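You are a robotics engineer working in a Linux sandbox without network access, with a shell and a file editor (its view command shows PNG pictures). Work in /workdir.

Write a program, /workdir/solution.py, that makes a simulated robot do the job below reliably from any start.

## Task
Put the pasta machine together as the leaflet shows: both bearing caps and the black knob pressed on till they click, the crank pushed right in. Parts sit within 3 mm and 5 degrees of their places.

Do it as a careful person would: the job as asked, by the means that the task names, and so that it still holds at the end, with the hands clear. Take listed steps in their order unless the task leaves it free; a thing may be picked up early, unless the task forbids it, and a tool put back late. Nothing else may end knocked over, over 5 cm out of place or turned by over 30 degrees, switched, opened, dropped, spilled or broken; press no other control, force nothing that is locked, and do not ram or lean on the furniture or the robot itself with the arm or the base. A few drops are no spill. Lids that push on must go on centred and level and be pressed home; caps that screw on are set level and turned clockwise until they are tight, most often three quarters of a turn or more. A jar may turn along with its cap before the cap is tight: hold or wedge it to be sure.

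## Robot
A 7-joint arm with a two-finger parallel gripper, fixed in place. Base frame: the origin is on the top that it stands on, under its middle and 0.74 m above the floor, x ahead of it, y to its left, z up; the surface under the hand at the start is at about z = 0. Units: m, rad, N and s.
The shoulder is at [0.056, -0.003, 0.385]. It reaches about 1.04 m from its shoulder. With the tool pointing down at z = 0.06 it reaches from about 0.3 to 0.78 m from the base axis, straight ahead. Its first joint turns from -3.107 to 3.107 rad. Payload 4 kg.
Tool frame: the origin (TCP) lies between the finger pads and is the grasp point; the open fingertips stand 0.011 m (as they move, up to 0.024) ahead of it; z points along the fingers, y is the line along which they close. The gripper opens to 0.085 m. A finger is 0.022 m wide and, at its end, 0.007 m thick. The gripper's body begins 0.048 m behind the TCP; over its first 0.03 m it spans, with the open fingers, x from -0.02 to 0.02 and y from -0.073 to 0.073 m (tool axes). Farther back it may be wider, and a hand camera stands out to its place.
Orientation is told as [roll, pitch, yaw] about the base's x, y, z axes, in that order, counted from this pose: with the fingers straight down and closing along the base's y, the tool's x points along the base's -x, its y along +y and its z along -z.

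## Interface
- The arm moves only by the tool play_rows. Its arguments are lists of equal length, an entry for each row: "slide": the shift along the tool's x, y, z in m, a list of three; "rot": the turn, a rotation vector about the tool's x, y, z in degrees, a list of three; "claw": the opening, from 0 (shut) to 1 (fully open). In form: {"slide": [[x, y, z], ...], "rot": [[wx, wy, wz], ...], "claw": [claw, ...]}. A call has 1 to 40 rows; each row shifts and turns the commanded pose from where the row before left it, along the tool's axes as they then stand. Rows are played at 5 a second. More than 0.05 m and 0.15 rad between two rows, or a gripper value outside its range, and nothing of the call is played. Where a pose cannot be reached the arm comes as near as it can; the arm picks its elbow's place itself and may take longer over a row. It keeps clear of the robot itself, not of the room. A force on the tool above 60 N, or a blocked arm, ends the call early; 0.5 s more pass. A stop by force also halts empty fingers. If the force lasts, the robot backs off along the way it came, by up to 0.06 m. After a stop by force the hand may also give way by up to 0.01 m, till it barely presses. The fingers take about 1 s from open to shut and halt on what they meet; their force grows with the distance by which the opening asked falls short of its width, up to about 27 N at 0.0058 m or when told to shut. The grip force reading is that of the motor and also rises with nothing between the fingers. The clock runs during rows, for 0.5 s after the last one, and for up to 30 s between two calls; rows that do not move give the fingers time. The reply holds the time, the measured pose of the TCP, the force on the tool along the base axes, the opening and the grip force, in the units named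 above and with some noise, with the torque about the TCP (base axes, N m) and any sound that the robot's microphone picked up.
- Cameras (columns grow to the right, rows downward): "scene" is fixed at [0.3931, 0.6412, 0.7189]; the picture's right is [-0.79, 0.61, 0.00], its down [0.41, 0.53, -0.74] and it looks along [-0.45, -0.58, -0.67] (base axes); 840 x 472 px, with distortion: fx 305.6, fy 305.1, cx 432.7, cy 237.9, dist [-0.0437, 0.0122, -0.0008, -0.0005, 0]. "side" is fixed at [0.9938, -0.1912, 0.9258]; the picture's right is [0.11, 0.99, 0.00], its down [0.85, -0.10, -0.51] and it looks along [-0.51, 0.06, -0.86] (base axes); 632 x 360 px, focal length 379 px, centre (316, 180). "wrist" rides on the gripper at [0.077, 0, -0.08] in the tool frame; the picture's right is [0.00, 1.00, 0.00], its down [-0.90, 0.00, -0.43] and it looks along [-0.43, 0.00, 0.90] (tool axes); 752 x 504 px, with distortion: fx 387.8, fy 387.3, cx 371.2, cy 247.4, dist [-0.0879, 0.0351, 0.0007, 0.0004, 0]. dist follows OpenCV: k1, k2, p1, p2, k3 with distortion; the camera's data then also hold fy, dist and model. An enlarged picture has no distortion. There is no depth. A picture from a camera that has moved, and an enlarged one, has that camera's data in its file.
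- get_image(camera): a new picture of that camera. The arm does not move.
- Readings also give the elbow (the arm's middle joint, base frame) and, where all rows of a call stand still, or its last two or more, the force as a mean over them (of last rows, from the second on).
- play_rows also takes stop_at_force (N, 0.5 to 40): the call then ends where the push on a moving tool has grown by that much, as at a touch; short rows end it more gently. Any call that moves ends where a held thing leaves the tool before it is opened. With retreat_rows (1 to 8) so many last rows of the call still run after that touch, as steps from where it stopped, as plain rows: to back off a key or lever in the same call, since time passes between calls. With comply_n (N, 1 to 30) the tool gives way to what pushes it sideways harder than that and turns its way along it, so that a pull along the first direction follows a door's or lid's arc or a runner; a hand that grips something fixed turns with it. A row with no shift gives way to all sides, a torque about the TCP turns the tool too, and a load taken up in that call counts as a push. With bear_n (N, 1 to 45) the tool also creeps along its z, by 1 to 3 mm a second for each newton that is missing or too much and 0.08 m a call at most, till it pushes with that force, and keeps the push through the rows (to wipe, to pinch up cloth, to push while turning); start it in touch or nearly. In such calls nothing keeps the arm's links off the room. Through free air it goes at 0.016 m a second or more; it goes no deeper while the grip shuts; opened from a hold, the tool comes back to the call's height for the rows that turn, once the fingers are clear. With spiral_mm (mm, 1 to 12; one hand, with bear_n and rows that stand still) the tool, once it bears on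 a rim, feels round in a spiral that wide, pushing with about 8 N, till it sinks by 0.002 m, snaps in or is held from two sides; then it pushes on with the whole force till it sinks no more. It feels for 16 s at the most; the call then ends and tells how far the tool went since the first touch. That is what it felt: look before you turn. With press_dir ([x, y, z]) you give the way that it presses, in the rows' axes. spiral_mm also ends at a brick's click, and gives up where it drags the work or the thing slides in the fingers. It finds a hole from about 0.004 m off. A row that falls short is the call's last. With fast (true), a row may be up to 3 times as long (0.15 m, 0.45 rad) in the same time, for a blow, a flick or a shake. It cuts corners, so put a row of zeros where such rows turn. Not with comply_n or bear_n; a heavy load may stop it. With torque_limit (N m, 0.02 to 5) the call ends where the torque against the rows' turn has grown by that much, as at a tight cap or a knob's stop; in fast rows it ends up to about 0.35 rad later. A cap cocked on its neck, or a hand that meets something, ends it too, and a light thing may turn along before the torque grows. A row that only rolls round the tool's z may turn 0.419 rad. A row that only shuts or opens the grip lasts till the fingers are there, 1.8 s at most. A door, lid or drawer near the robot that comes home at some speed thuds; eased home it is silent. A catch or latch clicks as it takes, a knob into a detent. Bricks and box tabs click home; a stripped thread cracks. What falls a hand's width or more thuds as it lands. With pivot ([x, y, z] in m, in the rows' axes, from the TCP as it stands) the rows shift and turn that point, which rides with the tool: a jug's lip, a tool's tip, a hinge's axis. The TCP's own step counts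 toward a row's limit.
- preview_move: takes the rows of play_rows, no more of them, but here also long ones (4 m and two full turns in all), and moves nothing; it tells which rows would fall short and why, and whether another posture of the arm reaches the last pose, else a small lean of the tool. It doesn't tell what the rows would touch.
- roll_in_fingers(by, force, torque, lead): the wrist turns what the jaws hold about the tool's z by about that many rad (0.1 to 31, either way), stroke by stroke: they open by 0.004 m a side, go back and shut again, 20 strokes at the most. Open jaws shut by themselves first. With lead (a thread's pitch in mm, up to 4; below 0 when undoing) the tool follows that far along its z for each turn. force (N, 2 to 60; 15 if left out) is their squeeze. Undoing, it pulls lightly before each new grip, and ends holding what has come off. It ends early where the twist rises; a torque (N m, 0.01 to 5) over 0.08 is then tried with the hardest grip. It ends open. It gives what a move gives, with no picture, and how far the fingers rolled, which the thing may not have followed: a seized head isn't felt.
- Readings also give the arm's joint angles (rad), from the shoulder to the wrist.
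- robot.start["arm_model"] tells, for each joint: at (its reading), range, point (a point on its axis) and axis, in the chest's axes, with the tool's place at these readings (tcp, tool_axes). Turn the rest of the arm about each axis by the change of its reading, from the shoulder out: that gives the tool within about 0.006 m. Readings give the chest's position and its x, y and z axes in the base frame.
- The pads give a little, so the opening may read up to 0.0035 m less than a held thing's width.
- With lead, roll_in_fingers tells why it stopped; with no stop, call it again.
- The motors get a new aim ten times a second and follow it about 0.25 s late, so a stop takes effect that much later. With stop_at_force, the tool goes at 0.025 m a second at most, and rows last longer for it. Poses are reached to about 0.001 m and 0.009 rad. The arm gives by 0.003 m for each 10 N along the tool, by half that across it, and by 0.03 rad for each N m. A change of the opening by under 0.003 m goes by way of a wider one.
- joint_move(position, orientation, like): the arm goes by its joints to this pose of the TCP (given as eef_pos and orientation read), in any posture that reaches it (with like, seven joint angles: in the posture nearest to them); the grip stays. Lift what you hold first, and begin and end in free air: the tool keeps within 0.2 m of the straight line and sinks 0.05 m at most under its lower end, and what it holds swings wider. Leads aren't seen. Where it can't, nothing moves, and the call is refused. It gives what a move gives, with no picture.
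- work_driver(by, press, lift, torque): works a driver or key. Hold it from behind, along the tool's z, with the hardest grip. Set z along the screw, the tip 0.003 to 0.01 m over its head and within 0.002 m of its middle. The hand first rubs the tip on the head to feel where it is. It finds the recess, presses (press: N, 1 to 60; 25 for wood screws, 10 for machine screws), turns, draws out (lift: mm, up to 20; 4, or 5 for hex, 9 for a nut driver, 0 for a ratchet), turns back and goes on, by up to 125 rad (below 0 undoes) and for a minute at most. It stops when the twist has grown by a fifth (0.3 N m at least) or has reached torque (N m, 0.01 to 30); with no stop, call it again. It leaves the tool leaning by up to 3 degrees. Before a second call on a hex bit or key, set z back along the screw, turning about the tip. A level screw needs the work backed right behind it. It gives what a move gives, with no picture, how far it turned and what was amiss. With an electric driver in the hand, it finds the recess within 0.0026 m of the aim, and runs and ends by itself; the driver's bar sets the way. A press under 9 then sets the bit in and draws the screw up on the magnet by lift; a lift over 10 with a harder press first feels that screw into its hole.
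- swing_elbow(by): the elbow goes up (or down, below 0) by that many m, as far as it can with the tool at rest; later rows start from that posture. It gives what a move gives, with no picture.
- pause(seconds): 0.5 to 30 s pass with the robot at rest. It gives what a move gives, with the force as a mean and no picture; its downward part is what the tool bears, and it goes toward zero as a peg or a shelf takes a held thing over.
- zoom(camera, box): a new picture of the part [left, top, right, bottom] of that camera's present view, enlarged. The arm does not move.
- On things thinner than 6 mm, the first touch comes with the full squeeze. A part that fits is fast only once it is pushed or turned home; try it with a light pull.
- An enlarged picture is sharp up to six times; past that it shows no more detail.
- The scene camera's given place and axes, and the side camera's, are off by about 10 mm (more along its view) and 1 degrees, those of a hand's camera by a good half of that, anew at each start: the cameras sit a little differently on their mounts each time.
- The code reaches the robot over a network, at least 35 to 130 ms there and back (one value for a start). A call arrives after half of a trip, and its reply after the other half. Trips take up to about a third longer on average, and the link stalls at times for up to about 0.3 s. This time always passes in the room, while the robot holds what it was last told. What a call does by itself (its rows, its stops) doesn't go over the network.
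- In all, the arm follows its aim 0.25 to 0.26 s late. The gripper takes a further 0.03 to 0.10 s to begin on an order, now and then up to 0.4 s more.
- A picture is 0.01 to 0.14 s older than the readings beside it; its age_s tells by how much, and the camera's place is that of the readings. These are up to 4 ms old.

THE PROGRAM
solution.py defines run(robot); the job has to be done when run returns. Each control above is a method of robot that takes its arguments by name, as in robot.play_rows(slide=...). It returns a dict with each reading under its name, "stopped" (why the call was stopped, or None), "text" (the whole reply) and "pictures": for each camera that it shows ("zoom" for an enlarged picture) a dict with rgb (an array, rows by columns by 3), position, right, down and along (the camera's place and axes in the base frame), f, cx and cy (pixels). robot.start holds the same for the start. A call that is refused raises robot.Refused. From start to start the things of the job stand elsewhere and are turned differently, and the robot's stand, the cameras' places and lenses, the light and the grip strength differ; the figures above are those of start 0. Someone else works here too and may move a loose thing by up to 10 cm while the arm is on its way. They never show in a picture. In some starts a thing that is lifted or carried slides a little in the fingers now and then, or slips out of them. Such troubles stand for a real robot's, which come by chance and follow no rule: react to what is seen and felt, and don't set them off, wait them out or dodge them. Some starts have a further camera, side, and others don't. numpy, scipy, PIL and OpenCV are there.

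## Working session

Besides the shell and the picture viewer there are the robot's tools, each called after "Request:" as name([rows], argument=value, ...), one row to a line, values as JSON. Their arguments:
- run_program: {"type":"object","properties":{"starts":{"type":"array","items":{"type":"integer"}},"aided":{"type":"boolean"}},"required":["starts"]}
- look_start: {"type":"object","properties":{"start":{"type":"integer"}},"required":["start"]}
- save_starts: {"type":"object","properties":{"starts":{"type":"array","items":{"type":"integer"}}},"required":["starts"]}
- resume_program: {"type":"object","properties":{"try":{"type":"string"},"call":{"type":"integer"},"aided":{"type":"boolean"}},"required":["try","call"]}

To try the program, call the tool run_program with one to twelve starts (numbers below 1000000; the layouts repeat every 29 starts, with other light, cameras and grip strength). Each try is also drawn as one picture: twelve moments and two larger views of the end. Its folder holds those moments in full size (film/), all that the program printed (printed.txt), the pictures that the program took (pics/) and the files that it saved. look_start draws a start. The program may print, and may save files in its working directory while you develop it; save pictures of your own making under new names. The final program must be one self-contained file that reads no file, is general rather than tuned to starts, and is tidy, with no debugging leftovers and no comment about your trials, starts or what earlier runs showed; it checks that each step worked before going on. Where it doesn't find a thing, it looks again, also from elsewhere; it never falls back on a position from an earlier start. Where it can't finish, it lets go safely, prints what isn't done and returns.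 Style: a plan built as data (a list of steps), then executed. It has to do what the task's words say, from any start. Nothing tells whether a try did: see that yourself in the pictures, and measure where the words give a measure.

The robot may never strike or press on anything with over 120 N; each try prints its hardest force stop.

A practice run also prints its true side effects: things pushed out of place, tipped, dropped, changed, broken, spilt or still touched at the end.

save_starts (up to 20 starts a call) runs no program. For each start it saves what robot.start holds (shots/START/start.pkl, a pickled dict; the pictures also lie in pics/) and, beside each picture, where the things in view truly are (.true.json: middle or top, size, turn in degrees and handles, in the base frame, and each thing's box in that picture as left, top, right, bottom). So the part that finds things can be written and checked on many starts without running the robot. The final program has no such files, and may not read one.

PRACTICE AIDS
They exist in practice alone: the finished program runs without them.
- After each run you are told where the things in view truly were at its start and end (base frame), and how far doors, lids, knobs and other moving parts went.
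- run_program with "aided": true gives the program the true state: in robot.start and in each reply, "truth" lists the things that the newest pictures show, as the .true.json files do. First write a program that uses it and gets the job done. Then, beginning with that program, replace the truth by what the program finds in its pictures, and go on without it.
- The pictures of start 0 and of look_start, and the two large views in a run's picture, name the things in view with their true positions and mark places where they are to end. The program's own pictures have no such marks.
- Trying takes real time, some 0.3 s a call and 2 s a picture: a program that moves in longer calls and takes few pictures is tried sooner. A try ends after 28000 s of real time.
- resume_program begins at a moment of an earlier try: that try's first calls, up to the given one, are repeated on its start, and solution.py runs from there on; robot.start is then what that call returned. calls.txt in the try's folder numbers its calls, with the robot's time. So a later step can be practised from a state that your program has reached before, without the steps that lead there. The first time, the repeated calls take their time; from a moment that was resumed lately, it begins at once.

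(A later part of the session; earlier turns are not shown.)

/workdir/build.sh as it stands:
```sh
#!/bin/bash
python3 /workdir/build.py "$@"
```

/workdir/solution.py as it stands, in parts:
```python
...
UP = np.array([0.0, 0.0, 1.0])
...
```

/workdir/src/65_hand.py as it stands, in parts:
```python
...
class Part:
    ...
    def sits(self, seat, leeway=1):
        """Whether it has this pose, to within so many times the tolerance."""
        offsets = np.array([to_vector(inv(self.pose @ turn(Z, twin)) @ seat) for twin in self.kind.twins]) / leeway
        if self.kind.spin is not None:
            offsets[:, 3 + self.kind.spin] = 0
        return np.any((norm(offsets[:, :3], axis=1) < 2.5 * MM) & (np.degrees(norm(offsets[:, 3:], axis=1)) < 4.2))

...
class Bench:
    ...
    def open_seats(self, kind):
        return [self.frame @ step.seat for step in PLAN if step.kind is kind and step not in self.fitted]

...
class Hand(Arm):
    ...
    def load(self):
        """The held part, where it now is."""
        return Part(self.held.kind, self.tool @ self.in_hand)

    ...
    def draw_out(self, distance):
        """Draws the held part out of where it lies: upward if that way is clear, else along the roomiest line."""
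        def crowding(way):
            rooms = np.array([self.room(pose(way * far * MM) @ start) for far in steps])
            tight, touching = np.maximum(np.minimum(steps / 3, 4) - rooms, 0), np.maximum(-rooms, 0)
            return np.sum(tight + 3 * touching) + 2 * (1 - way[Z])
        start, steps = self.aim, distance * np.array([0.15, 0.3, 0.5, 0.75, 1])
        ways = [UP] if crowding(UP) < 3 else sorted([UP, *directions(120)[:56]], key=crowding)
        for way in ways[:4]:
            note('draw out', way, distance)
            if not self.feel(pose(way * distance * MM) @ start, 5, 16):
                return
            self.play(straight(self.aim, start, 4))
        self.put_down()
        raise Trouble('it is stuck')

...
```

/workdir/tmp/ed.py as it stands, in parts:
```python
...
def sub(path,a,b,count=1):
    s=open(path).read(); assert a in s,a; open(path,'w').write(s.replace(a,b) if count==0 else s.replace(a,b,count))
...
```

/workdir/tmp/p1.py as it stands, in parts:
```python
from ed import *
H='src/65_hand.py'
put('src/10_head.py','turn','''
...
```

```bash
cd /workdir; sed -n 310,610p src/70_job.py
```

```text
            hand.settle(tool(), 0.8, 2)
        elif apart(hand.tool, tool())[0] > 2.5:
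            hand.play(straight(hand.aim, tool(APPROACH), 6))
            raise Trouble('the fingers met something on their way')
        hand.fingers(0)
        note('closed', hand.gap, hand.reply['grasp_force'], hand.reply['contact_force'], to_vector(inv(tool()) @ hand.tool))
        if not max(grip.width - 7, EMPTY) < hand.gap < grip.width + 4:
            hand.fingers(grip.opening)
            hand.play(straight(hand.aim, tool(APPROACH), 6))
            raise Trouble('the fingers did not close on it')

    def pick(self, part, grip):
        hand, bench = self.hand, self.bench
        try:
            self.reach_for(part, grip)
        except Trouble:
            bench.lose(part)
            raise
        bench.loose.remove(part)
        hand.held, hand.in_hand, hand.width, hand.clicked = part, inv(hand.tool) @ part.pose, grip.width, False
        if bench.clearance(part.skin + UP * part.kind.lift * MM) > 6:
            hand.shift_by(UP * part.kind.lift, 6)
        else:
            hand.draw_out(45)
        hand.look_at_held()

    def bring_to_free_spot(self, step):
        """Brings the held part over a place for it. Gives the pose in which to let go, and how it should then lie."""
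        hand = self.hand
        part, grip = hand.load, Grip(0, inv(hand.in_hand), hand.width, hand.width + 10)
        spots = self.bench.free_spots(part)
        options = [(goal.cost + release(part.kind, goal.rest, grip)[0], goal) for goal in landings(part)]
        for cost, goal in sorted(options, key=lambda option: option[0]):
            for tipped, lying in self.places(step, part, grip, goal, spots) if cost < 99 else ():
                with contextlib.suppress(NoWay):
                    hand.travel(pose(UP * 20 * MM) @ tipped @ grip.pose)
                    return tipped, lying, not goal.onward and max(apart(tipped, lying)) < 2
        hand.put_down()
        raise Trouble('there is no place to set it down')

    def set_aside(self, step):
        """Sets the held part down on a free spot, lying as nearly ready as the grip allows."""
        hand, bench = self.hand, self.bench
        tipped, lying, ready = self.bring_to_free_spot(step)
        part = Part(hand.held.kind, lying)
        hand.look_at_held()
        hand.feel(pose(UP * 4 * MM) @ tipped @ inv(hand.in_hand), 4, 6)
        hand.feel(pose(UP * -3 * MM * (max(apart(tipped, lying)) < 2)) @ tipped @ inv(hand.in_hand), 1.2, 5)
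        note('aside', ready, tipped, hand.tool @ hand.in_hand, hand.reply['text'])
        bench.loose.append(part)
        hand.let_go(10, 20 if ready else 45)
        if not ready:
            hand.rise()
            bench.lose(part)

    # -------- putting in

    def follow_frame(self, pictures, others):
        """Checks that the frame is still there, and follows it if it has been shifted a little."""
        bench = self.bench
        found, support = confirm(pictures, FRAME, bench.frame, others, bench.frame, STANDING_STILL, ON_TABLE)
        note('local', to_vector(inv(bench.frame) @ found), support)
        distance, angle = apart(found, bench.frame)
        if support < 0.5:
            self.stocktaker.measured = False
            raise Trouble('the frame is not where it was')
        if distance > 1 or angle > 0.5:
            bench.frame = found

    def put_in(self, step, seat):
        """Brings the held part through the step's gates to its seat, by sight and by touch."""
        hand, bench = self.hand, self.bench

        def tool_for(distance, nudge=(0, 0, 0)):
            return bench.frame @ shift(*(np.multiply(step.way, distance) + nudge)) @ seat @ inv(hand.in_hand)

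        def distance():
            return (inv(bench.frame) @ hand.tool @ hand.in_hand - seat)[:3, 3] @ step.way / MM

        def enters(gate, nudge):
            hand.feel(tool_for(gate + 4), 4, 7)
            hand.look_at_held()
            hand.settle(tool_for(gate + 2, nudge))
            before = hand.in_hand
            hand.feel(tool_for(gate - 4, nudge), 1.2, 7)
            hand.look_at_held()
            note('entered', gate, to_vector(inv(bench.frame @ seat) @ hand.tool @ hand.in_hand), hand.reply['text'])
            return apart(before, hand.in_hand)[1] < 1.5 and distance() < max(gate - 2.5, 2.5)

        def sinks():
            if distance() > 5:
                hand.feel(tool_for(3), 4, 7)
            for pace, force in ((1, 7), (0.6, 4), (0.6, 8)):
                hand.feel(tool_for(-2.5), pace, force)
                hand.look_at_held()
                note('down', to_vector(inv(bench.frame @ seat) @ hand.tool @ hand.in_hand), hand.reply['text'])
                if distance() < 2.8 or hand.clicked:
                    return True
            return distance() < 5

        hand.travel(tool_for(step.gates[0] + 14))
        picture = hand.look_at_held()
        self.follow_frame([picture], [*bench.things(FRAME), (step.kind.shape, hand.tool @ hand.in_hand)])
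        try:
            if not all(any(enters(gate, nudge) for nudge in NUDGES) for gate in step.gates) or not sinks():
                raise Trouble('it does not go in')
        except Trouble:
            hand.play(straight(hand.aim, tool_for(step.gates[0] + 14), 4))
            raise
        bench.fitted.append(step)
        hand.let_go(step.slack)

    # -------- pushing home and checking

    def press(self, step):
        """Presses on the middle of a fitted part with the fingertips."""
        hand, (gap, height), force = self.hand, step.press, FIRMLY if step.clicks else LIGHTLY
        spot, back = self.bench.frame @ step.seat @ shift(z=height), shift(z=-finger_reach(gap))
        poses = [(abs(tilt) / 5, spot @ side @ TOOL_DOWN @ turn(Y, tilt) @ back)
                 for side in step.kind.sides for tilt in range(-20, 25, 5)]
        poses = [(cost + strain(T) + apart(T, hand.aim)[1] / 60, T) for cost, T in poses
                 if within_reach(T) and self.bench.hand_room(T, gap, step) > 1]
        if not poses:
            raise NoWay('there is no room to press on it')
        top = min(poses, key=lambda option: option[0])[1]
        over = pose(UP * 12 * MM) @ top
        if apart(hand.aim, over)[0] > 25 or apart(hand.aim, over)[1] > 12:
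            hand.travel(pose(UP * 25 * MM) @ top)
        hand.fingers(gap)
        hand.settle(over, 1, 1)
        hand.feel(pose(UP * -0.6 * force * MM) @ top, 1, force)
        note('press', to_vector(inv(top) @ hand.tool), hand.reply['contact_force'], hand.reply['text'])
        hand.go(straight(hand.aim, over, 8))

    def push_crank_in(self, step):
        """Takes the hanging crank at its bend, which sets its arm upright, lifts it level and pushes it right in."""
        hand, bench = self.hand, self.bench
        part = self.inspect(step, HANGING_LOOSE)
        seat = bench.frame @ step.seat
        out, _, _, _, sideways, droop = to_vector(inv(seat) @ part.pose)
        sag = from_vector(np.array([0, 0, 0, 0, sideways, droop]))
        hanging = seat @ SOCKET_MOUTH @ sag @ inv(SOCKET_MOUTH) @ pose((out, 0, 0))
        at_bend, back = shift(52, 18, 0) @ turn(X, -90), shift(z=-finger_reach(CRANK.width))
        grips = [(abs(lean), turn(X, lean) @ at_bend @ side @ turn(Y, tilt) @ back)
                 for lean in range(-20, 25, 5) for side in EITHER_END for tilt in (0, -10, 10, -20, 20)]
        grips = [(cost + strain(hanging @ T), T) for cost, T in grips
                 if within_reach(hanging @ T) and bench.hand_room(seat @ T, 40, step) > 3]
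        if not grips:
            raise NoWay('there is no room to push it')
        grip = min(grips, key=lambda option: option[0])[1]
        hand.travel(pose(UP * 0.05) @ hanging @ grip)
        hand.fingers(40)
        hand.feel(hanging @ grip, 4, 6)
        hand.settle(hanging @ grip)
        try:
            hand.fingers(0)
            note('regrip', hand.gap, hand.reply['contact_force'], inv(bench.frame) @ hanging)
            if abs(hand.gap - CRANK.width) < 4:
                level = seat @ inv(hanging) @ hand.tool
                hand.settle(pose(seat[:3, X] * out) @ level, 0.5, 2)
                hand.feel(pose(seat[:3, X] * -6 * MM) @ level, 0.7, LIGHTLY)
                note('pushed', to_vector(inv(seat) @ hand.tool @ inv(level) @ seat), hand.reply['contact_force'], hand.reply['text'])
        finally:
            hand.fingers(18)
            hand.shift_by(-20 * hand.aim[:3, Z], 7)

    def disown(self, step):
        """Counts the step's part as astray, unless it has clicked on."""
        if not (step.clicks and self.hand.clicked):
            self.bench.fitted.remove(step)
            self.bench.lose(Part(step.kind, self.bench.frame @ step.seat))

    def inspect(self, step, offset=np.eye(4)):
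        """The part at the step's place, or at this offset from it, as seen from above and from the front."""
        hand, bench, shape = self.hand, self.bench, step.kind.shape
        middle = carry(bench.frame @ step.seat, shape.middle)
        pictures = []
        for headings, tilts in (((0, 180), (10, 0, 20)), ((-90, -65, -115), (-20, -10))):
            views = [(rank / 4, view_of(middle, bearing(bench.frame[:3, X]) + heading, tilt, distance))
                     for rank, (distance, tilt) in enumerate(itertools.product((180, 220, 260), tilts))
                     for heading in headings]
            views.sort(key=lambda view: view[0] + np.abs(joints_for(view[1]) - hand.joints).max() / 4)
            pictures.append(hand.look_from(T for _, T in views))
        self.follow_frame(pictures, bench.things(FRAME))
        seat, others = bench.frame @ step.seat, bench.things(step)
        axes, doubt = (seat @ SOCKET_MOUTH, DANGLING) if step.kind is CRANK else (seat, ASKEW)
        found, support = confirm(pictures, shape, seat @ offset, others, axes, SITTING, doubt)
        if support < 0.55:
            found, support = refine(pictures, shape, seat @ offset, others, axes, 1.5 * doubt)
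        note('seated', Part(step.kind, found), *pictures, support, to_vector(inv(seat) @ found))
        if support < 0.55:
            self.disown(step)
            raise Trouble('it is not to be seen at its place')
        return Part(step.kind, found)

    def is_home(self, step):
        return (self.hand.clicked or not step.clicks) and self.inspect(step).sits(self.bench.frame @ step.seat)

    def drive_home(self, step):
        """Pushes on the part, if need be, till it is heard and seen to be home."""
        for _ in range(PUSHES):
            if self.is_home(step):
                return
            with contextlib.suppress(NoWay):
                if step.kind is CRANK:
                    self.push_crank_in(step)
                elif step.press:
                    self.press(step)
        if not self.is_home(step):
            self.disown(step)
            raise Trouble('it does not sit in its place')

    # -------- the steps

    def fetch(self, kind):
        """The part of this kind to take next. One that has gone astray comes first."""
        bench = self.bench
        parts = [part for part in bench.loose if part.kind is kind]
        if len(parts) < bench.wanted(kind):
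            return self.stocktaker.hunt(kind)
        return min(parts, key=lambda part: norm(part.pose[:3, 3]))

    def advance(self, step):
        """Does the step, or else brings its part to where it can be done from. Tells whether the step is done."""
        bench = self.bench
        if step not in bench.fitted:
            part = self.fetch(step.kind)
            if part.sits(bench.frame @ step.seat, 6 if step.kind is CRANK else 1):
                bench.loose.remove(part)
                bench.fitted.append(step)
                self.hand.clicked = False
            elif choice := self.fitting_grip(step, part):
                self.pick(part, choice[0])
                self.tried.pop()
                self.put_in(step, choice[1])
            else:
                self.pick(part, self.righting_grip(step, part))
                self.set_aside(step)
                return False
            if step.kind is CRANK:
                self.push_crank_in(step)
        self.drive_home(step)
        return True

    def free_hand(self, step):
        """Sets down whatever the hand holds and rises clear of the table."""
        if self.hand.held:
            self.set_aside(step)
        self.hand.rise()

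    def carry_out(self, step):
        """Works at the step till it is done, taking stock anew after any trouble."""
        hand, troubled, searches, self.tried = self.hand, False, 0, []
        for _ in range(ATTEMPTS):
            try:
                if troubled or not self.stocktaker.measured:
                    self.free_hand(step)
                    self.stocktaker.take_stock()
                troubled = False
                if self.advance(step):
                    return
            except (Trouble, ValueError) as trouble:       # a ValueError: nothing was seen to reckon with
                note('TROUBLE', str(trouble), hand.reply['text'], traceback.format_exc() * isinstance(trouble, ValueError))
                print(f'{step.title}: {trouble}')
                troubled, searches = True, searches + isinstance(trouble, Missing)
                if isinstance(trouble, Slip) and hand.held:
                    self.bench.lose(hand.load)
                    hand.held = None
                if searches == SEARCHES:
                    raise
        raise Trouble('all attempts are used up')

    def withdraw(self, step):
        """Leaves the hand empty and clear of everything, however the work has ended."""
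        for let_go in (functools.partial(self.set_aside, step), self.hand.put_down):
            with contextlib.suppress(Trouble, ValueError):
                if self.hand.held:
                    let_go()
        with contextlib.suppress(Trouble):
            self.hand.rise()


def run(robot):
    job = Job(robot)
    for step in PLAN + SECOND_CHECKS:
        note('STEP', step.title)
        try:
            job.carry_out(step)
        except Exception as trouble:
            note('GIVE UP', traceback.format_exc())
            print(f'Giving up: {trouble}')
            for left in PLAN:
                if left is step or left not in job.bench.fitted:
                    print(f'Not done: {left.title}')
            break
    else:
        print('The pasta machine is put together.')
    job.withdraw(step)
```

```bash
cd /workdir; cat tmp/lg.sh; ls runs | tail -30; grep -l "draw out" -r runs/03[4-9]* runs/04* --include=*.txt | head -40
```

```text
#!/bin/bash
# lg.sh run_start from to [width]
d=runs/${1%_*}_start${1#*_}
grep -v "s find\|s travel\|s confirm\|s stock\|frame check\|s grip inf" /workdir/$d/log.txt | awk -v a=$2 -v b=$3 '$1>=a && $1<=b' | awk -v all=$ALL '/sighting/{if(!all && !($0~/#/))next} {print}' | sed 's/  */ /g; s/\[ /[/g; s/ \]/]/g' | cut -c1-${4:-230}
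035_start306
035_start307
035_start308
035_start309
035_start318
035_start325
036_start325
037_start325
038_start400
038_start401
038_start402
038_start403
038_start404
038_start405
038_start406
038_start407
038_start408
038_start409
038_start410
038_start412
039_start406
040_start406
041_start500
041_start501
041_start502
041_start503
041_start504
041_start505
041_start506
041_start528
runs/034_start238/log.txt
runs/034_start267/log.txt
runs/034_start296/log.txt
runs/035_start318/log.txt
runs/035_start325/log.txt
runs/037_start325/log.txt
runs/041_start500/log.txt
runs/041_start502/log.txt
runs/041_start503/log.txt
runs/041_start504/log.txt
runs/041_start506/log.txt
```

```bash
cd /workdir; for f in $(grep -l "draw out" -r runs/03[0-9]* runs/04* --include=log.txt); do echo "== $f"; grep "STEP\|draw out" $f | grep -B1 "draw out" | grep -v "^--" | cut -c1-140; done
```

```text
== runs/030_start100/log.txt
 112 179s STEP front scraper into its slots
 183 350s draw out [0.13 0.   0.99] 45 False [-4.8, 1.7, -1.7] -3.76
== runs/030_start101/log.txt
 471 782s STEP lid onto the hopper
 545 951s draw out [0.48 0.18 0.86] 45 False [0.3, -0.2, -0.6] 9.25
== runs/030_start102/log.txt
   0 0s STEP crumb tray between the rails
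 102 249s draw out [0. 0. 1.] 45 False [0.3, -0.4, 0.4] 2.89
 135 295s STEP rear scraper into its slots
 209 470s draw out [-0.37 -0.07  0.93] 45 False [-0.5, 0.4, 0.1] 13.32
 271 627s draw out [0. 0. 1.] 45 False [0.5, 0.1, 0.0] 5.93
== runs/031_start102/log.txt
   0 0s STEP crumb tray between the rails
 104 246s draw out [0. 0. 1.] 45 False [-0.1, 0.8, -0.3] 2.25
 134 290s STEP rear scraper into its slots
 211 480s draw out [-0.37 -0.07  0.93] 45 False [-0.2, 0.9, -0.1] 13.81
 379 722s STEP left bearing cap on till it clicks
 449 873s draw out [0. 0. 1.] 45 False [-0.5, -0.3, -0.6] 17.61
== runs/031_start103/log.txt
 575 1066s STEP noodle attachment onto the front pins
 709 1371s draw out [-0.12  0.44  0.89] 45 False [0.7, -1.0, -5.5] 7.86
== runs/033_start230/log.txt
 468 731s STEP noodle attachment onto the front pins
 565 932s draw out [0. 0. 1.] 45 False [0.3, 0.4, -6.1] 7.14
== runs/034_start238/log.txt
 413 652s STEP noodle attachment onto the front pins
 427 673s draw out [ 0.48 -0.74  0.47] 45 False [0.4, -1.6, -5.2] 12.36
== runs/034_start267/log.txt
 503 838s STEP noodle attachment onto the front pins
 517 859s draw out [ 0.48 -0.74  0.47] 45 False [-0.7, -0.3, -5.4] 11.89
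 569 1023s draw out [-0.22 -0.43  0.88] 45 False [0.3, 0.3, -5.3] 6.38
== runs/034_start296/log.txt
 368 521s STEP noodle attachment onto the front pins
 381 540s draw out [ 0.48 -0.74  0.47] 45 False [0.7, 0.0, -5.4] 11.72
 472 748s draw out [0. 0. 1.] 45 False [-0.6, 0.1, -5.1] 7.11
== runs/035_start318/log.txt
 401 568s STEP noodle attachment onto the front pins
 494 772s draw out [0. 0. 1.] 45
== runs/035_start325/log.txt
 551 1014s STEP noodle attachment onto the front pins
 564 1031s draw out [ 0.48 -0.74  0.47] 45
== runs/037_start325/log.txt
  12 1198s draw out [-0.16  0.15  0.97] 45
== runs/041_start500/log.txt
 383 610s STEP hopper onto the pins of the caps
 459 797s draw out [-0.48 -0.58  0.66] 45
== runs/041_start502/log.txt
 582 1221s STEP noodle attachment onto the front pins
 657 1398s draw out [0.2  0.27 0.94] 45
 717 1576s draw out [0.18 0.56 0.81] 45
 796 1816s draw out [0. 0. 1.] 45
 859 1966s draw out [-0.12  0.44  0.89] 45
 981 2296s draw out [0. 0. 1.] 45
== runs/041_start503/log.txt
  76 144s STEP rear scraper into its slots
 149 339s draw out [0. 0. 1.] 45
== runs/041_start504/log.txt
 283 546s STEP left bearing cap on till it clicks
 427 902s draw out [ 0.02 -0.28  0.96] 45
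== runs/041_start506/log.txt
 157 367s STEP rear scraper into its slots
 232 554s draw out [0. 0. 1.] 45
 293 637s STEP rear roller into its slots
 362 820s draw out [-0.37  0.53  0.76] 45
 667 1330s STEP noodle attachment onto the front pins
 822 1703s draw out [0. 0. 1.] 45
```

```bash
cd /workdir; cat > tmp/e.py <<'EOF'
from ed import *
H='src/65_hand.py'
sub(H, """key=crowding)
        for way in ways[:4]:
""", """key=crowding)
        if any(self.load.sits(seat, 6) for seat in self.bench.open_seats(self.held.kind)):
            ways = [UP, *ways]
        for way in ways[:4]:
""")
EOF
PYTHONPATH=tmp:$PYTHONPATH python3 tmp/e.py; sed -n 286,303p src/65_hand.py; ./build.sh; python3 tmp/lint.py | grep -v shadows; awk 'length>120' solution.py | wc -l; diff tmp/final_038.py solution.py; cp solution.py tmp/final_042.py
```

```text
    def draw_out(self, distance):
        """Draws the held part out of where it lies: upward if that way is clear, else along the roomiest line."""
        def crowding(way):
            rooms = np.array([self.room(pose(way * far * MM) @ start) for far in steps])
            tight, touching = np.maximum(np.minimum(steps / 3, 4) - rooms, 0), np.maximum(-rooms, 0)
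            return np.sum(tight + 3 * touching) + 2 * (1 - way[Z])
        start, steps = self.aim, distance * np.array([0.15, 0.3, 0.5, 0.75, 1])
        ways = [UP] if crowding(UP) < 3 else sorted([UP, *directions(120)[:56]], key=crowding)
        if any(self.load.sits(seat, 6) for seat in self.bench.open_seats(self.held.kind)):
            ways = [UP, *ways]
        for way in ways[:4]:
            note('draw out', way, distance)
            if not self.feel(pose(way * distance * MM) @ start, 5, 16):
                return
            self.play(straight(self.aim, start, 4))
        self.put_down()
        raise Trouble('it is stuck')

unused top ['run']
undefined []
unused attrs set()
2060 lines
0
1149,1150c1149
<     Step('noodle attachment onto the front pins', NOODLE, shift(0, -72, 40), (6,), slack=6, press=(0, 44.5),
<          leans=(ON_PIN_TIPS,)),
---
>     Step('noodle attachment onto the front pins', NOODLE, shift(0, -72, 40), (6,), slack=6, leans=(ON_PIN_TIPS,)),
1272c1271
<         return (self.clearance(part.skin) > -5 and self.beyond(part.skin).min() == 0
---
>         return (self.clearance(part.skin, ROLLER_REST) > -5 and self.beyond(part.skin).min() == 0
1345a1345,1350
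>     def call(self, control, goal, **arguments):
>         stopped = super().call(control, goal, **arguments)
>         if self.held and self.gap < EMPTY:
>             raise Slip('it is no longer in the fingers')
>         return stopped
> 
1427,1428d1431
<         if self.gap < EMPTY:
<             raise Slip('it is no longer in the fingers')
1445a1449,1450
>         if any(self.load.sits(seat, 6) for seat in self.bench.open_seats(self.held.kind)):
>             ways = [UP, *ways]
1905,1907c1910,1914
<         grips = [shift(52, 18, 0) @ turn(X, -90) @ turn(Z, heading) @ turn(Y, tilt) @ shift(z=-finger_reach(10))
<                  for heading in (0, 180) for tilt in (0, -10, 10, -20, 20)]
<         grips = [T for T in grips if within_reach(hanging @ T) and bench.hand_room(seat @ T, 40, step) > 3]
---
>         at_bend, back = shift(52, 18, 0) @ turn(X, -90), shift(z=-finger_reach(CRANK.width))
>         grips = [(abs(lean), turn(X, lean) @ at_bend @ side @ turn(Y, tilt) @ back)
>                  for lean in range(-20, 25, 5) for side in EITHER_END for tilt in (0, -10, 10, -20, 20)]
>         grips = [(cost + strain(hanging @ T), T) for cost, T in grips
>                  if within_reach(hanging @ T) and bench.hand_room(seat @ T, 40, step) > 3]
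1910c1917
<         grip = min(grips, key=lambda T: strain(hanging @ T))
---
>         grip = min(grips, key=lambda option: option[0])[1]
```

Request:
run_program(starts=[600,601,602,603,604,605,606,607,608,609,610,611])

```text
start 600: the program ran to its end; ended at 1189 s after 687 calls; force stops 0; side effects: none; picture: runs/042_start600/film.png
truly, at the start (base frame, m): crumb tray middle [0.364, 0.162, 0.01], turned 135.0 degrees; scraper middle [0.753, -0.265, 0.012], turned 138.0 degrees; steel roller middle [0.685, -0.357, 0.02], turned 59.0 degrees; scraper middle [0.718, -0.291, 0.012], turned 132.0 degrees; steel roller middle [0.655, -0.409, 0.02], turned 59.0 degrees; hopper middle [0.504, -0.415, 0.023], turned 126.0 degrees; hopper lid middle [0.314, 0.042, 0.017], turned 132.0 degrees; noodle attachment middle [0.201, 0.0, 0.026], turned 136.0 degrees; crank middle [0.19, -0.124, 0.009], turned 137.0 degrees; bearing cap middle [0.581, -0.081, 0.021], turned -102.0 degrees; bearing cap middle [0.506, -0.053, 0.021], turned -157.0 degrees; gap knob middle [0.64, -0.174, 0.01], turned -21.0 degrees; pasta machine frame middle [0.455, -0.172, 0.058], turned 135.0 degrees; roller rest middle [0.67, -0.383, 0.007], turned 149.0 degrees
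truly, at the end (base frame, m): crumb tray middle [0.435, -0.18, 0.02], turned 135.0 degrees; scraper middle [0.445, -0.17, 0.078], turned -45.0 degrees; steel roller middle [0.444, -0.17, 0.095], turned -135.0 degrees; scraper middle [0.426, -0.191, 0.078], turned 135.0 degrees; steel roller middle [0.426, -0.19, 0.095], turned 45.0 degrees; hopper middle [0.435, -0.18, 0.136], turned 135.0 degrees; hopper lid middle [0.435, -0.181, 0.169], turned -45.0 degrees; noodle attachment middle [0.486, -0.13, 0.066], turned 135.0 degrees; crank middle [0.329, -0.055, 0.056], turned 135.0 degrees; bearing cap middle [0.376, -0.121, 0.122], turned 135.0 degrees; bearing cap middle [0.494, -0.24, 0.122], turned 135.0 degrees; gap knob middle [0.523, -0.269, 0.105], turned -52.0 degrees; pasta machine frame middle [0.455, -0.172, 0.058], turned 135.0 degrees
hopper onto the pins of the caps: it slipped out of the fingers
The pasta machine is put together.

start 601: the program ran to its end; ended at 842 s after 572 calls; force stops 0; side effects: none; picture: runs/042_start601/film.png
truly, at the start (base frame, m): crumb tray middle [0.329, 0.159, 0.01], turned 143.0 degrees; scraper middle [0.761, -0.234, 0.012], turned 144.0 degrees; steel roller middle [0.689, -0.386, 0.02], turned 42.0 degrees; scraper middle [0.709, -0.29, 0.012], turned 131.0 degrees; steel roller middle [0.645, -0.426, 0.02], turned 42.0 degrees; hopper middle [0.551, -0.434, 0.023], turned 134.0 degrees; hopper lid middle [0.292, 0.078, 0.017], turned 133.0 degrees; noodle attachment middle [0.222, -0.007, 0.026], turned 141.0 degrees; crank middle [0.138, -0.232, 0.009], turned 120.0 degrees; bearing cap middle [0.585, -0.106, 0.021], turned -108.0 degrees; bearing cap middle [0.431, 0.018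, 0.021], turned -171.0 degrees; gap knob middle [0.635, -0.146, 0.01], turned -47.0 degrees; pasta machine frame middle [0.455, -0.173, 0.058], turned 135.0 degrees
truly, at the end (base frame, m): crumb tray middle [0.436, -0.181, 0.02], turned -45.0 degrees; scraper middle [0.445, -0.171, 0.078], turned 135.0 degrees; steel roller middle [0.444, -0.171, 0.095], turned -135.0 degrees; scraper middle [0.425, -0.19, 0.078], turned 135.0 degrees; steel roller middle [0.424, -0.189, 0.095], turned 45.0 degrees; hopper middle [0.435, -0.18, 0.136], turned 135.0 degrees; hopper lid middle [0.435, -0.179, 0.169], turned -45.0 degrees; noodle attachment middle [0.485, -0.129, 0.066], turned 135.0 degrees; crank middle [0.329, -0.056, 0.056], turned 135.0 degrees; bearing cap middle [0.375, -0.121, 0.122], turned 135.0 degrees; bearing cap middle [0.494, -0.24, 0.122], turned 134.0 degrees; gap knob middle [0.523, -0.269, 0.105], turned -77.0 degrees; pasta machine frame middle [0.455, -0.173, 0.058], turned 135.0 degrees
The pasta machine is put together.

start 602: the program ran to its end; ended at 2982 s after 1326 calls; force stops 0; side effects: none; picture: runs/042_start602/film.png
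truly, at the start (base frame, m): crumb tray middle [0.331, 0.144, 0.01], turned 135.0 degrees; scraper middle [0.782, -0.302, 0.012], turned 135.0 degrees; steel roller middle [0.691, -0.344, 0.02], turned 42.0 degrees; scraper middle [0.726, -0.299, 0.012], turned 136.0 degrees; steel roller middle [0.647, -0.385, 0.02], turned 42.0 degrees; hopper middle [0.565, -0.459, 0.023], turned 119.0 degrees; hopper lid middle [0.317, 0.053, 0.017], turned 135.0 degrees; noodle attachment middle [0.224, 0.005, 0.026], turned 141.0 degrees; crank middle [0.123, -0.186, 0.009], turned 160.0 degrees; bearing cap middle [0.566, -0.098, 0.021], turned -117.0 degrees; bearing cap middle [0.503, -0.047, 0.021], turned -141.0 degrees; gap knob middle [0.65, -0.187, 0.01], turned -18.0 degrees; pasta machine frame middle [0.455, -0.173, 0.058], turned 135.0 degrees; roller rest middle [0.669, -0.364, 0.007], turned 132.0 degrees; leaflet middle [0.4, -0.568, 0.133], turned 128.0 degrees
truly, at the end (base frame, m): crumb tray middle [0.435, -0.18, 0.02], turned -45.0 degrees; scraper middle [0.445, -0.171, 0.078], turned -45.0 degrees; steel roller middle [0.444, -0.17, 0.095], turned -135.0 degrees; scraper middle [0.424, -0.189, 0.078], turned 135.0 degrees; steel roller middle [0.424, -0.19, 0.095], turned 45.0 degrees; hopper middle [0.434, -0.18, 0.136], turned 135.0 degrees; hopper lid middle [0.435, -0.18, 0.169], turned -45.0 degrees; noodle attachment middle [0.381, -0.051, 0.029], turned 47.0 degrees; crank middle [0.123, -0.186, 0.009], turned 160.0 degrees; bearing cap middle [0.376, -0.121, 0.122], turned 135.0 degrees; bearing cap middle [0.494, -0.24, 0.122], turned 135.0 degrees; gap knob middle [0.65, -0.187, 0.01], turned -18.0 degrees; pasta machine frame middle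 [0.455, -0.173, 0.058], turned 135.0 degrees
rear scraper into its slots: it slipped out of the fingers
front roller into its slots: it does not sit in its place
noodle attachment onto the front pins: it slipped out of the fingers
noodle attachment onto the front pins: it slipped out of the fingers
noodle attachment onto the front pins: the fingers met something on their way
noodle attachment onto the front pins: the fingers met something on their way
noodle attachment onto the front pins: the fingers met something on their way
noodle attachment onto the front pins: the fingers met something on their way
noodle attachment onto the front pins: the fingers met something on their way
noodle attachment onto the front pins: the fingers met something on their way
noodle attachment onto the front pins: the fingers met something on their way
noodle attachment onto the front pins: the fingers met something on their way
Giving up: all attempts are used up
Not done: noodle attachment onto the front pins
Not done: crank right into its socket
Not done: knob on till it clicks

start 603: the program ran to its end; ended at 936 s after 601 calls; force stops 0; side effects: none; picture: runs/042_start603/film.png
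truly, at the start (base frame, m): crumb tray middle [0.364, 0.118, 0.01], turned 143.0 degrees; scraper middle [0.751, -0.241, 0.012], turned 121.0 degrees; steel roller middle [0.665, -0.343, 0.02], turned 22.0 degrees; scraper middle [0.716, -0.288, 0.012], turned 135.0 degrees; steel roller middle [0.609, -0.366, 0.02], turned 22.0 degrees; hopper middle [0.562, -0.473, 0.023], turned 139.0 degrees; hopper lid middle [0.324, 0.034, 0.017], turned 131.0 degrees; noodle attachment middle [0.206, 0.027, 0.026], turned 125.0 degrees; crank middle [0.167, -0.266, 0.009], turned 132.0 degrees; bearing cap middle [0.568, -0.051, 0.021], turned -117.0 degrees; bearing cap middle [0.501, -0.018, 0.021], turned -136.0 degrees; gap knob middle [0.629, -0.114, 0.01], turned -61.0 degrees; leaflet middle [0.368, -0.529, 0.133], turned 143.0 degrees; pasta machine frame middle [0.455, -0.173, 0.058], turned 135.0 degrees; roller rest middle [0.637, -0.354, 0.007], turned 112.0 degrees
truly, at the end (base frame, m): crumb tray middle [0.435, -0.181, 0.02], turned -45.0 degrees; scraper middle [0.444, -0.17, 0.078], turned 135.0 degrees; steel roller middle [0.445, -0.172, 0.095], turned -135.0 degrees; scraper middle [0.426, -0.191, 0.078], turned 135.0 degrees; steel roller middle [0.425, -0.19, 0.095], turned 45.0 degrees; hopper middle [0.434, -0.18, 0.136], turned 135.0 degrees; hopper lid middle [0.435, -0.18, 0.169], turned -45.0 degrees; noodle attachment middle [0.485, -0.13, 0.066], turned 135.0 degrees; crank middle [0.329, -0.056, 0.056], turned 135.0 degrees; bearing cap middle [0.375, -0.121, 0.122], turned 135.0 degrees; bearing cap middle [0.494, -0.24, 0.122], turned 134.0 degrees; gap knob middle [0.523, -0.269, 0.105], turned -91.0 degrees; pasta machine frame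 middle [0.455, -0.173, 0.058], turned 135.0 degrees
crumb tray between the rails: it is not where it was
The pasta machine is put together.

start 604: the program ran to its end; ended at 1001 s after 634 calls; force stops 0; side effects: none; picture: runs/042_start604/film.png
truly, at the start (base frame, m): crumb tray middle [0.374, 0.122, 0.01], turned 140.0 degrees; scraper middle [0.759, -0.249, 0.012], turned 146.0 degrees; steel roller middle [0.677, -0.37, 0.02], turned 56.0 degrees; scraper middle [0.698, -0.279, 0.012], turned 129.0 degrees; steel roller middle [0.643, -0.42, 0.02], turned 56.0 degrees; hopper middle [0.547, -0.44, 0.023], turned 134.0 degrees; hopper lid middle [0.315, 0.045, 0.017], turned 146.0 degrees; noodle attachment middle [0.191, 0.03, 0.026], turned 133.0 degrees; crank middle [0.179, -0.116, 0.009], turned 130.0 degrees; bearing cap middle [0.562, -0.054, 0.021], turned -158.0 degrees; bearing cap middle [0.513, 0.018, 0.021], turned -123.0 degrees; gap knob middle [0.662, -0.165, 0.01], turned -43.0 degrees
truly, at the end (base frame, m): crumb tray middle [0.436, -0.181, 0.02], turned -45.0 degrees; scraper middle [0.445, -0.171, 0.078], turned 135.0 degrees; steel roller middle [0.425, -0.19, 0.095], turned 45.0 degrees; scraper middle [0.425, -0.19, 0.078], turned 135.0 degrees; steel roller middle [0.444, -0.171, 0.095], turned -135.0 degrees; hopper middle [0.435, -0.18, 0.136], turned 135.0 degrees; hopper lid middle [0.434, -0.18, 0.169], turned -45.0 degrees; noodle attachment middle [0.485, -0.13, 0.066], turned 135.0 degrees; crank middle [0.329, -0.056, 0.056], turned 135.0 degrees; bearing cap middle [0.375, -0.121, 0.122], turned 135.0 degrees; bearing cap middle [0.494, -0.24, 0.122], turned 135.0 degrees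; gap knob middle [0.523, -0.269, 0.105], turned -73.0 degrees; pasta machine frame middle [0.455, -0.173, 0.058], turned 135.0 degrees
front roller into its slots: it does not go in
The pasta machine is put together.

start 605: the program ran to its end; ended at 807 s after 550 calls; force stops 0; side effects: none; picture: runs/042_start605/film.png
truly, at the start (base frame, m): crumb tray middle [0.355, 0.138, 0.01], turned 135.0 degrees; scraper middle [0.757, -0.218, 0.012], turned 135.0 degrees; steel roller middle [0.664, -0.357, 0.02], turned 51.0 degrees; scraper middle [0.692, -0.286, 0.012], turned 144.0 degrees; steel roller middle [0.627, -0.404, 0.02], turned 51.0 degrees; hopper middle [0.574, -0.475, 0.023], turned 131.0 degrees; hopper lid middle [0.29, 0.082, 0.017], turned 135.0 degrees; noodle attachment middle [0.231, -0.013, 0.026], turned 134.0 degrees; crank middle [0.22, -0.196, 0.009], turned 154.0 degrees; bearing cap middle [0.594, -0.088, 0.021], turned -133.0 degrees; bearing cap middle [0.475, -0.014, 0.021], turned -132.0 degrees; gap knob middle [0.623, -0.16, 0.01], turned -44.0 degrees; pasta machine frame middle [0.455, -0.172, 0.058], turned 135.0 degrees
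truly, at the end (base frame, m): crumb tray middle [0.435, -0.18, 0.02], turned -45.0 degrees; scraper middle [0.445, -0.171, 0.078], turned 135.0 degrees; steel roller middle [0.444, -0.171, 0.095], turned -135.0 degrees; scraper middle [0.425, -0.19, 0.078], turned 135.0 degrees; steel roller middle [0.426, -0.191, 0.095], turned 45.0 degrees; hopper middle [0.435, -0.181, 0.136], turned 135.0 degrees; hopper lid middle [0.435, -0.18, 0.169], turned -45.0 degrees; noodle attachment middle [0.485, -0.129, 0.066], turned 135.0 degrees; crank middle [0.33, -0.055, 0.056], turned 135.0 degrees; bearing cap middle [0.376, -0.121, 0.122], turned 135.0 degrees; bearing cap middle [0.494, -0.24, 0.122], turned 135.0 degrees; gap knob middle [0.523, -0.269, 0.105], turned -66.0 degrees; pasta machine frame middle [0.455, -0.172, 0.058], turned 135.0 degrees
The pasta machine is put together.

start 606: the program ran to its end; ended at 776 s after 552 calls; force stops 0; side effects: none; picture: runs/042_start606/film.png
truly, at the start (base frame, m): crumb tray middle [0.416, 0.075, 0.01], turned 127.0 degrees; scraper middle [0.787, -0.269, 0.012], turned 139.0 degrees; steel roller middle [0.709, -0.361, 0.02], turned 45.0 degrees; scraper middle [0.722, -0.284, 0.012], turned 140.0 degrees; steel roller middle [0.667, -0.403, 0.02], turned 45.0 degrees; hopper middle [0.542, -0.502, 0.023], turned 135.0 degrees; hopper lid middle [0.309, 0.046, 0.017], turned 147.0 degrees; noodle attachment middle [0.209, 0.0, 0.026], turned 140.0 degrees; crank middle [0.221, -0.195, 0.009], turned 117.0 degrees; bearing cap middle [0.607, -0.082, 0.021], turned -144.0 degrees; bearing cap middle [0.507, -0.072, 0.021], turned -138.0 degrees; gap knob middle [0.599, -0.281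, 0.01], turned -79.0 degrees; pasta machine frame middle [0.455, -0.172, 0.058], turned 135.0 degrees
truly, at the end (base frame, m): crumb tray middle [0.436, -0.182, 0.02], turned 135.0 degrees; scraper middle [0.444, -0.17, 0.078], turned -45.0 degrees; steel roller middle [0.444, -0.17, 0.095], turned -135.0 degrees; scraper middle [0.426, -0.19, 0.078], turned 135.0 degrees; steel roller middle [0.425, -0.19, 0.095], turned 45.0 degrees; hopper middle [0.435, -0.18, 0.136], turned 135.0 degrees; hopper lid middle [0.435, -0.179, 0.169], turned -45.0 degrees; noodle attachment middle [0.486, -0.13, 0.066], turned 135.0 degrees; crank middle [0.329, -0.056, 0.056], turned 135.0 degrees; bearing cap middle [0.376, -0.121, 0.122], turned 135.0 degrees; bearing cap middle [0.494, -0.24, 0.122], turned 135.0 degrees; gap knob middle [0.523, -0.269, 0.105], turned -102.0 degrees; pasta machine frame middle [0.455, -0.172, 0.058], turned 135.0 degrees
The pasta machine is put together.

start 607: the program ran to its end; ended at 755 s after 534 calls; force stops 0; side effects: none; picture: runs/042_start607/film.png
truly, at the start (base frame, m): crumb tray middle [0.408, 0.073, 0.01], turned 146.0 degrees; scraper middle [0.762, -0.235, 0.012], turned 135.0 degrees; steel roller middle [0.689, -0.368, 0.02], turned 44.0 degrees; scraper middle [0.726, -0.268, 0.012], turned 145.0 degrees; steel roller middle [0.646, -0.41, 0.02], turned 44.0 degrees; hopper middle [0.518, -0.42, 0.023], turned 136.0 degrees; hopper lid middle [0.297, 0.049, 0.017], turned 129.0 degrees; noodle attachment middle [0.205, 0.01, 0.026], turned 137.0 degrees; crank middle [0.171, -0.169, 0.009], turned 158.0 degrees; bearing cap middle [0.548, -0.1, 0.021], turned -137.0 degrees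; bearing cap middle [0.532, -0.024, 0.021], turned -139.0 degrees; gap knob middle [0.607, -0.141, 0.01], turned -55.0 degrees; leaflet middle [0.388, -0.51, 0.133], turned 134.0 degrees; pasta machine frame middle [0.455, -0.172, 0.058], turned 135.0 degrees
truly, at the end (base frame, m): crumb tray middle [0.434, -0.18, 0.02], turned -45.0 degrees; scraper middle [0.444, -0.17, 0.078], turned 135.0 degrees; steel roller middle [0.445, -0.171, 0.095], turned -135.0 degrees; scraper middle [0.425, -0.19, 0.078], turned 135.0 degrees; steel roller middle [0.425, -0.189, 0.095], turned 45.0 degrees; hopper middle [0.435, -0.18, 0.136], turned 135.0 degrees; hopper lid middle [0.434, -0.18, 0.169], turned -45.0 degrees; noodle attachment middle [0.486, -0.13, 0.066], turned 135.0 degrees; crank middle [0.329, -0.056, 0.056], turned 135.0 degrees; bearing cap middle [0.376, -0.121, 0.122], turned 135.0 degrees; bearing cap middle [0.494, -0.24, 0.122], turned 135.0 degrees; gap knob middle [0.523, -0.269, 0.105], turned -85.0 degrees; pasta machine frame middle [0.455, -0.172, 0.058], turned 135.0 degrees
The pasta machine is put together.

start 608: the program ran to its end; ended at 932 s after 598 calls; force stops 0; side effects: none; picture: runs/042_start608/film.png
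truly, at the start (base frame, m): crumb tray middle [0.397, 0.168, 0.01], turned 134.0 degrees; scraper middle [0.797, -0.208, 0.012], turned 125.0 degrees; steel roller middle [0.707, -0.333, 0.02], turned 44.0 degrees; scraper middle [0.719, -0.265, 0.012], turned 131.0 degrees; steel roller middle [0.664, -0.375, 0.02], turned 44.0 degrees; hopper middle [0.594, -0.41, 0.023], turned 135.0 degrees; hopper lid middle [0.354, 0.046, 0.017], turned 134.0 degrees; noodle attachment middle [0.217, 0.061, 0.026], turned 140.0 degrees; crank middle [0.177, -0.189, 0.009], turned 163.0 degrees; bearing cap middle [0.623, -0.072, 0.021], turned -105.0 degrees; bearing cap middle [0.475, 0.044, 0.021], turned -156.0 degrees; gap knob middle [0.691, -0.1, 0.01], turned -79.0 degrees; pasta machine frame middle [0.491, -0.137, 0.058], turned 135.0 degrees
truly, at the end (base frame, m): crumb tray middle [0.472, -0.146, 0.02], turned 136.0 degrees; scraper middle [0.48, -0.135, 0.078], turned -45.0 degrees; steel roller middle [0.479, -0.135, 0.095], turned -135.0 degrees; scraper middle [0.461, -0.155, 0.078], turned 135.0 degrees; steel roller middle [0.461, -0.155, 0.095], turned 45.0 degrees; hopper middle [0.471, -0.145, 0.136], turned 135.0 degrees; hopper lid middle [0.47, -0.144, 0.169], turned -45.0 degrees; noodle attachment middle [0.521, -0.094, 0.066], turned 135.0 degrees; crank middle [0.365, -0.02, 0.056], turned 135.0 degrees; bearing cap middle [0.411, -0.085, 0.122], turned 135.0 degrees; bearing cap middle [0.53, -0.204, 0.122], turned 135.0 degrees; gap knob middle [0.559, -0.233, 0.105], turned -112.0 degrees; pasta machine frame middle [0.491, -0.137, 0.058], turned 135.0 degrees
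lid onto the hopper: it is not where it was
The pasta machine is put together.

start 609: the program ran to its end; ended at 1139 s after 729 calls; force stops 0; side effects: none; picture: runs/042_start609/film.png
truly, at the start (base frame, m): crumb tray middle [0.391, 0.101, 0.01], turned 142.0 degrees; scraper middle [0.745, -0.231, 0.012], turned 124.0 degrees; steel roller middle [0.66, -0.338, 0.02], turned 40.0 degrees; scraper middle [0.703, -0.27, 0.012], turned 138.0 degrees; steel roller middle [0.615, -0.376, 0.02], turned 40.0 degrees; hopper middle [0.582, -0.459, 0.023], turned 129.0 degrees; hopper lid middle [0.325, 0.04, 0.017], turned 143.0 degrees; noodle attachment middle [0.223, 0.017, 0.026], turned 130.0 degrees; crank middle [0.187, -0.269, 0.009], turned 138.0 degrees; bearing cap middle [0.545, -0.098, 0.021], turned -151.0 degrees; bearing cap middle [0.571, -0.031, 0.021], turned -151.0 degrees; gap knob middle [0.623, -0.089, 0.01], turned -47.0 degrees; leaflet middle [0.394, -0.508, 0.133], turned 132.0 degrees; pasta machine frame middle [0.455, -0.172, 0.058], turned 135.0 degrees; roller rest middle [0.638, -0.357, 0.007], turned 130.0 degrees
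truly, at the end (base frame, m): crumb tray middle [0.436, -0.181, 0.02], turned -45.0 degrees; scraper middle [0.444, -0.17, 0.078], turned 135.0 degrees; steel roller middle [0.444, -0.171, 0.095], turned -135.0 degrees; scraper middle [0.426, -0.191, 0.078], turned 135.0 degrees; steel roller middle [0.425, -0.19, 0.095], turned 45.0 degrees; hopper middle [0.436, -0.18, 0.136], turned 135.0 degrees; hopper lid middle [0.436, -0.18, 0.169], turned -45.0 degrees; noodle attachment middle [0.485, -0.129, 0.066], turned 135.0 degrees; crank middle [0.328, -0.056, 0.056], turned 135.0 degrees; bearing cap middle [0.494, -0.24, 0.122], turned 135.0 degrees; bearing cap middle [0.376, -0.121, 0.122], turned 135.0 degrees; gap knob middle [0.523, -0.269, 0.105], turned -85.0 degrees; pasta machine frame middle [0.456, -0.172, 0.058], turned 135.0 degrees
crank right into its socket: it does not go in
The pasta machine is put together.

start 610: the program ran to its end; ended at 916 s after 578 calls; force stops 0; side effects: none; picture: runs/042_start610/film.png
truly, at the start (base frame, m): crumb tray middle [0.405, 0.116, 0.01], turned 133.0 degrees; scraper middle [0.76, -0.251, 0.012], turned 130.0 degrees; steel roller middle [0.677, -0.342, 0.02], turned 45.0 degrees; scraper middle [0.727, -0.303, 0.012], turned 129.0 degrees; steel roller middle [0.635, -0.385, 0.02], turned 45.0 degrees; hopper middle [0.559, -0.495, 0.023], turned 150.0 degrees; hopper lid middle [0.296, 0.062, 0.017], turned 133.0 degrees; noodle attachment middle [0.19, 0.026, 0.026], turned 129.0 degrees; crank middle [0.158, -0.159, 0.009], turned 129.0 degrees; bearing cap middle [0.579, -0.045, 0.021], turned -148.0 degrees; bearing cap middle [0.502, -0.039, 0.021], turned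 -140.0 degrees; gap knob middle [0.612, -0.154, 0.01], turned -25.0 degrees; pasta machine frame middle [0.455, -0.173, 0.058], turned 135.0 degrees
truly, at the end (base frame, m): crumb tray middle [0.435, -0.181, 0.02], turned 135.0 degrees; scraper middle [0.445, -0.171, 0.078], turned -45.0 degrees; steel roller middle [0.444, -0.171, 0.095], turned -135.0 degrees; scraper middle [0.425, -0.19, 0.078], turned 135.0 degrees; steel roller middle [0.425, -0.19, 0.095], turned 45.0 degrees; hopper middle [0.435, -0.18, 0.137], turned 135.0 degrees; hopper lid middle [0.434, -0.18, 0.169], turned -45.0 degrees; noodle attachment middle [0.486, -0.13, 0.066], turned 135.0 degrees; crank middle [0.329, -0.056, 0.056], turned 135.0 degrees; bearing cap middle [0.375, -0.121, 0.122], turned 135.0 degrees; bearing cap middle [0.495, -0.24, 0.123], turned 135.0 degrees; gap knob middle [0.523, -0.269, 0.105], turned -62.0 degrees; pasta machine frame middle [0.455, -0.173, 0.058], turned 135.0 degrees
front scraper into its slots: it is not where it was
The pasta machine is put together.

start 611: the program ran to its end; ended at 832 s after 575 calls; force stops 0; side effects: none; picture: runs/042_start611/film.png
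truly, at the start (base frame, m): crumb tray middle [0.358, 0.158, 0.01], turned 138.0 degrees; scraper middle [0.754, -0.272, 0.012], turned 131.0 degrees; steel roller middle [0.689, -0.342, 0.02], turned 42.0 degrees; scraper middle [0.716, -0.288, 0.012], turned 135.0 degrees; steel roller middle [0.644, -0.382, 0.02], turned 42.0 degrees; hopper middle [0.537, -0.459, 0.023], turned 148.0 degrees; hopper lid middle [0.292, 0.069, 0.017], turned 135.0 degrees; noodle attachment middle [0.23, 0.018, 0.026], turned 139.0 degrees; crank middle [0.182, -0.157, 0.009], turned 139.0 degrees; bearing cap middle [0.617, -0.086, 0.021], turned -163.0 degrees; bearing cap middle [0.515, -0.006, 0.021], turned -113.0 degrees; gap knob middle [0.637, -0.185, 0.01], turned -69.0 degrees; pasta machine frame middle [0.455, -0.172, 0.058], turned 135.0 degrees; roller rest middle [0.667, -0.362, 0.007], turned 132.0 degrees
truly, at the end (base frame, m): crumb tray middle [0.435, -0.181, 0.02], turned -45.0 degrees; scraper middle [0.445, -0.171, 0.078], turned -45.0 degrees; steel roller middle [0.444, -0.171, 0.095], turned -135.0 degrees; scraper middle [0.426, -0.19, 0.078], turned 135.0 degrees; steel roller middle [0.425, -0.19, 0.095], turned 45.0 degrees; hopper middle [0.435, -0.18, 0.136], turned 135.0 degrees; hopper lid middle [0.434, -0.179, 0.169], turned -45.0 degrees; noodle attachment middle [0.485, -0.129, 0.066], turned 135.0 degrees; crank middle [0.329, -0.055, 0.056], turned 135.0 degrees; bearing cap middle [0.376, -0.121, 0.122], turned 135.0 degrees; bearing cap middle [0.494, -0.24, 0.122], turned 135.0 degrees; gap knob middle [0.523, -0.269, 0.105], turned -90.0 degrees; pasta machine frame middle [0.455, -0.172, 0.058], turned 135.0 degrees
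The pasta machine is put together.
```

```bash
cd /workdir; cmp solution.py tmp/final_042.py && echo same; cat tmp/sp.py; ls runs/042_start602 | head; grep -n "left the tool\|stopped" runs/042_start602/calls.txt | head -5; head -5 runs/042_start602/calls.txt | cut -c1-300; wc -l runs/042_start602/calls.txt
```

```text
same
import sys,glob,cv2,numpy as np
d='/workdir/runs/%s_start%s'%tuple(sys.argv[1].split('_'))
fs=sorted(glob.glob(d+'/pics/*_wrist.png'))[1:]
calls=[int(l.split()[0]) for l in open(d+'/calls.txt') if 'get_image' in l]
a,b=int(sys.argv[2]),int(sys.argv[3]); ims=[]
for f,c in zip(fs,calls):
    if a<=c<=b:
        im=(255*(cv2.imread(f)/255.)**0.7).astype(np.uint8); im=cv2.resize(im,(564,378),interpolation=cv2.INTER_AREA); cv2.putText(im,str(c),(5,20),0,0.7,(0,255,255),2); ims.append(im)
while len(ims)%3: ims.append(ims[0]*0)
cv2.imwrite('/workdir/tmp/a.png',np.vstack([np.hstack(ims[i:i+3]) for i in range(0,len(ims),3)]))
calls.txt
film
film.png
pics
printed.txt
solution.py
1 1.0 s play_rows
2 5.4 s joint_move
3 9.7 s joint_move
4 9.8 s get_image
5 13.1 s joint_move
1326 runs/042_start602/calls.txt
```

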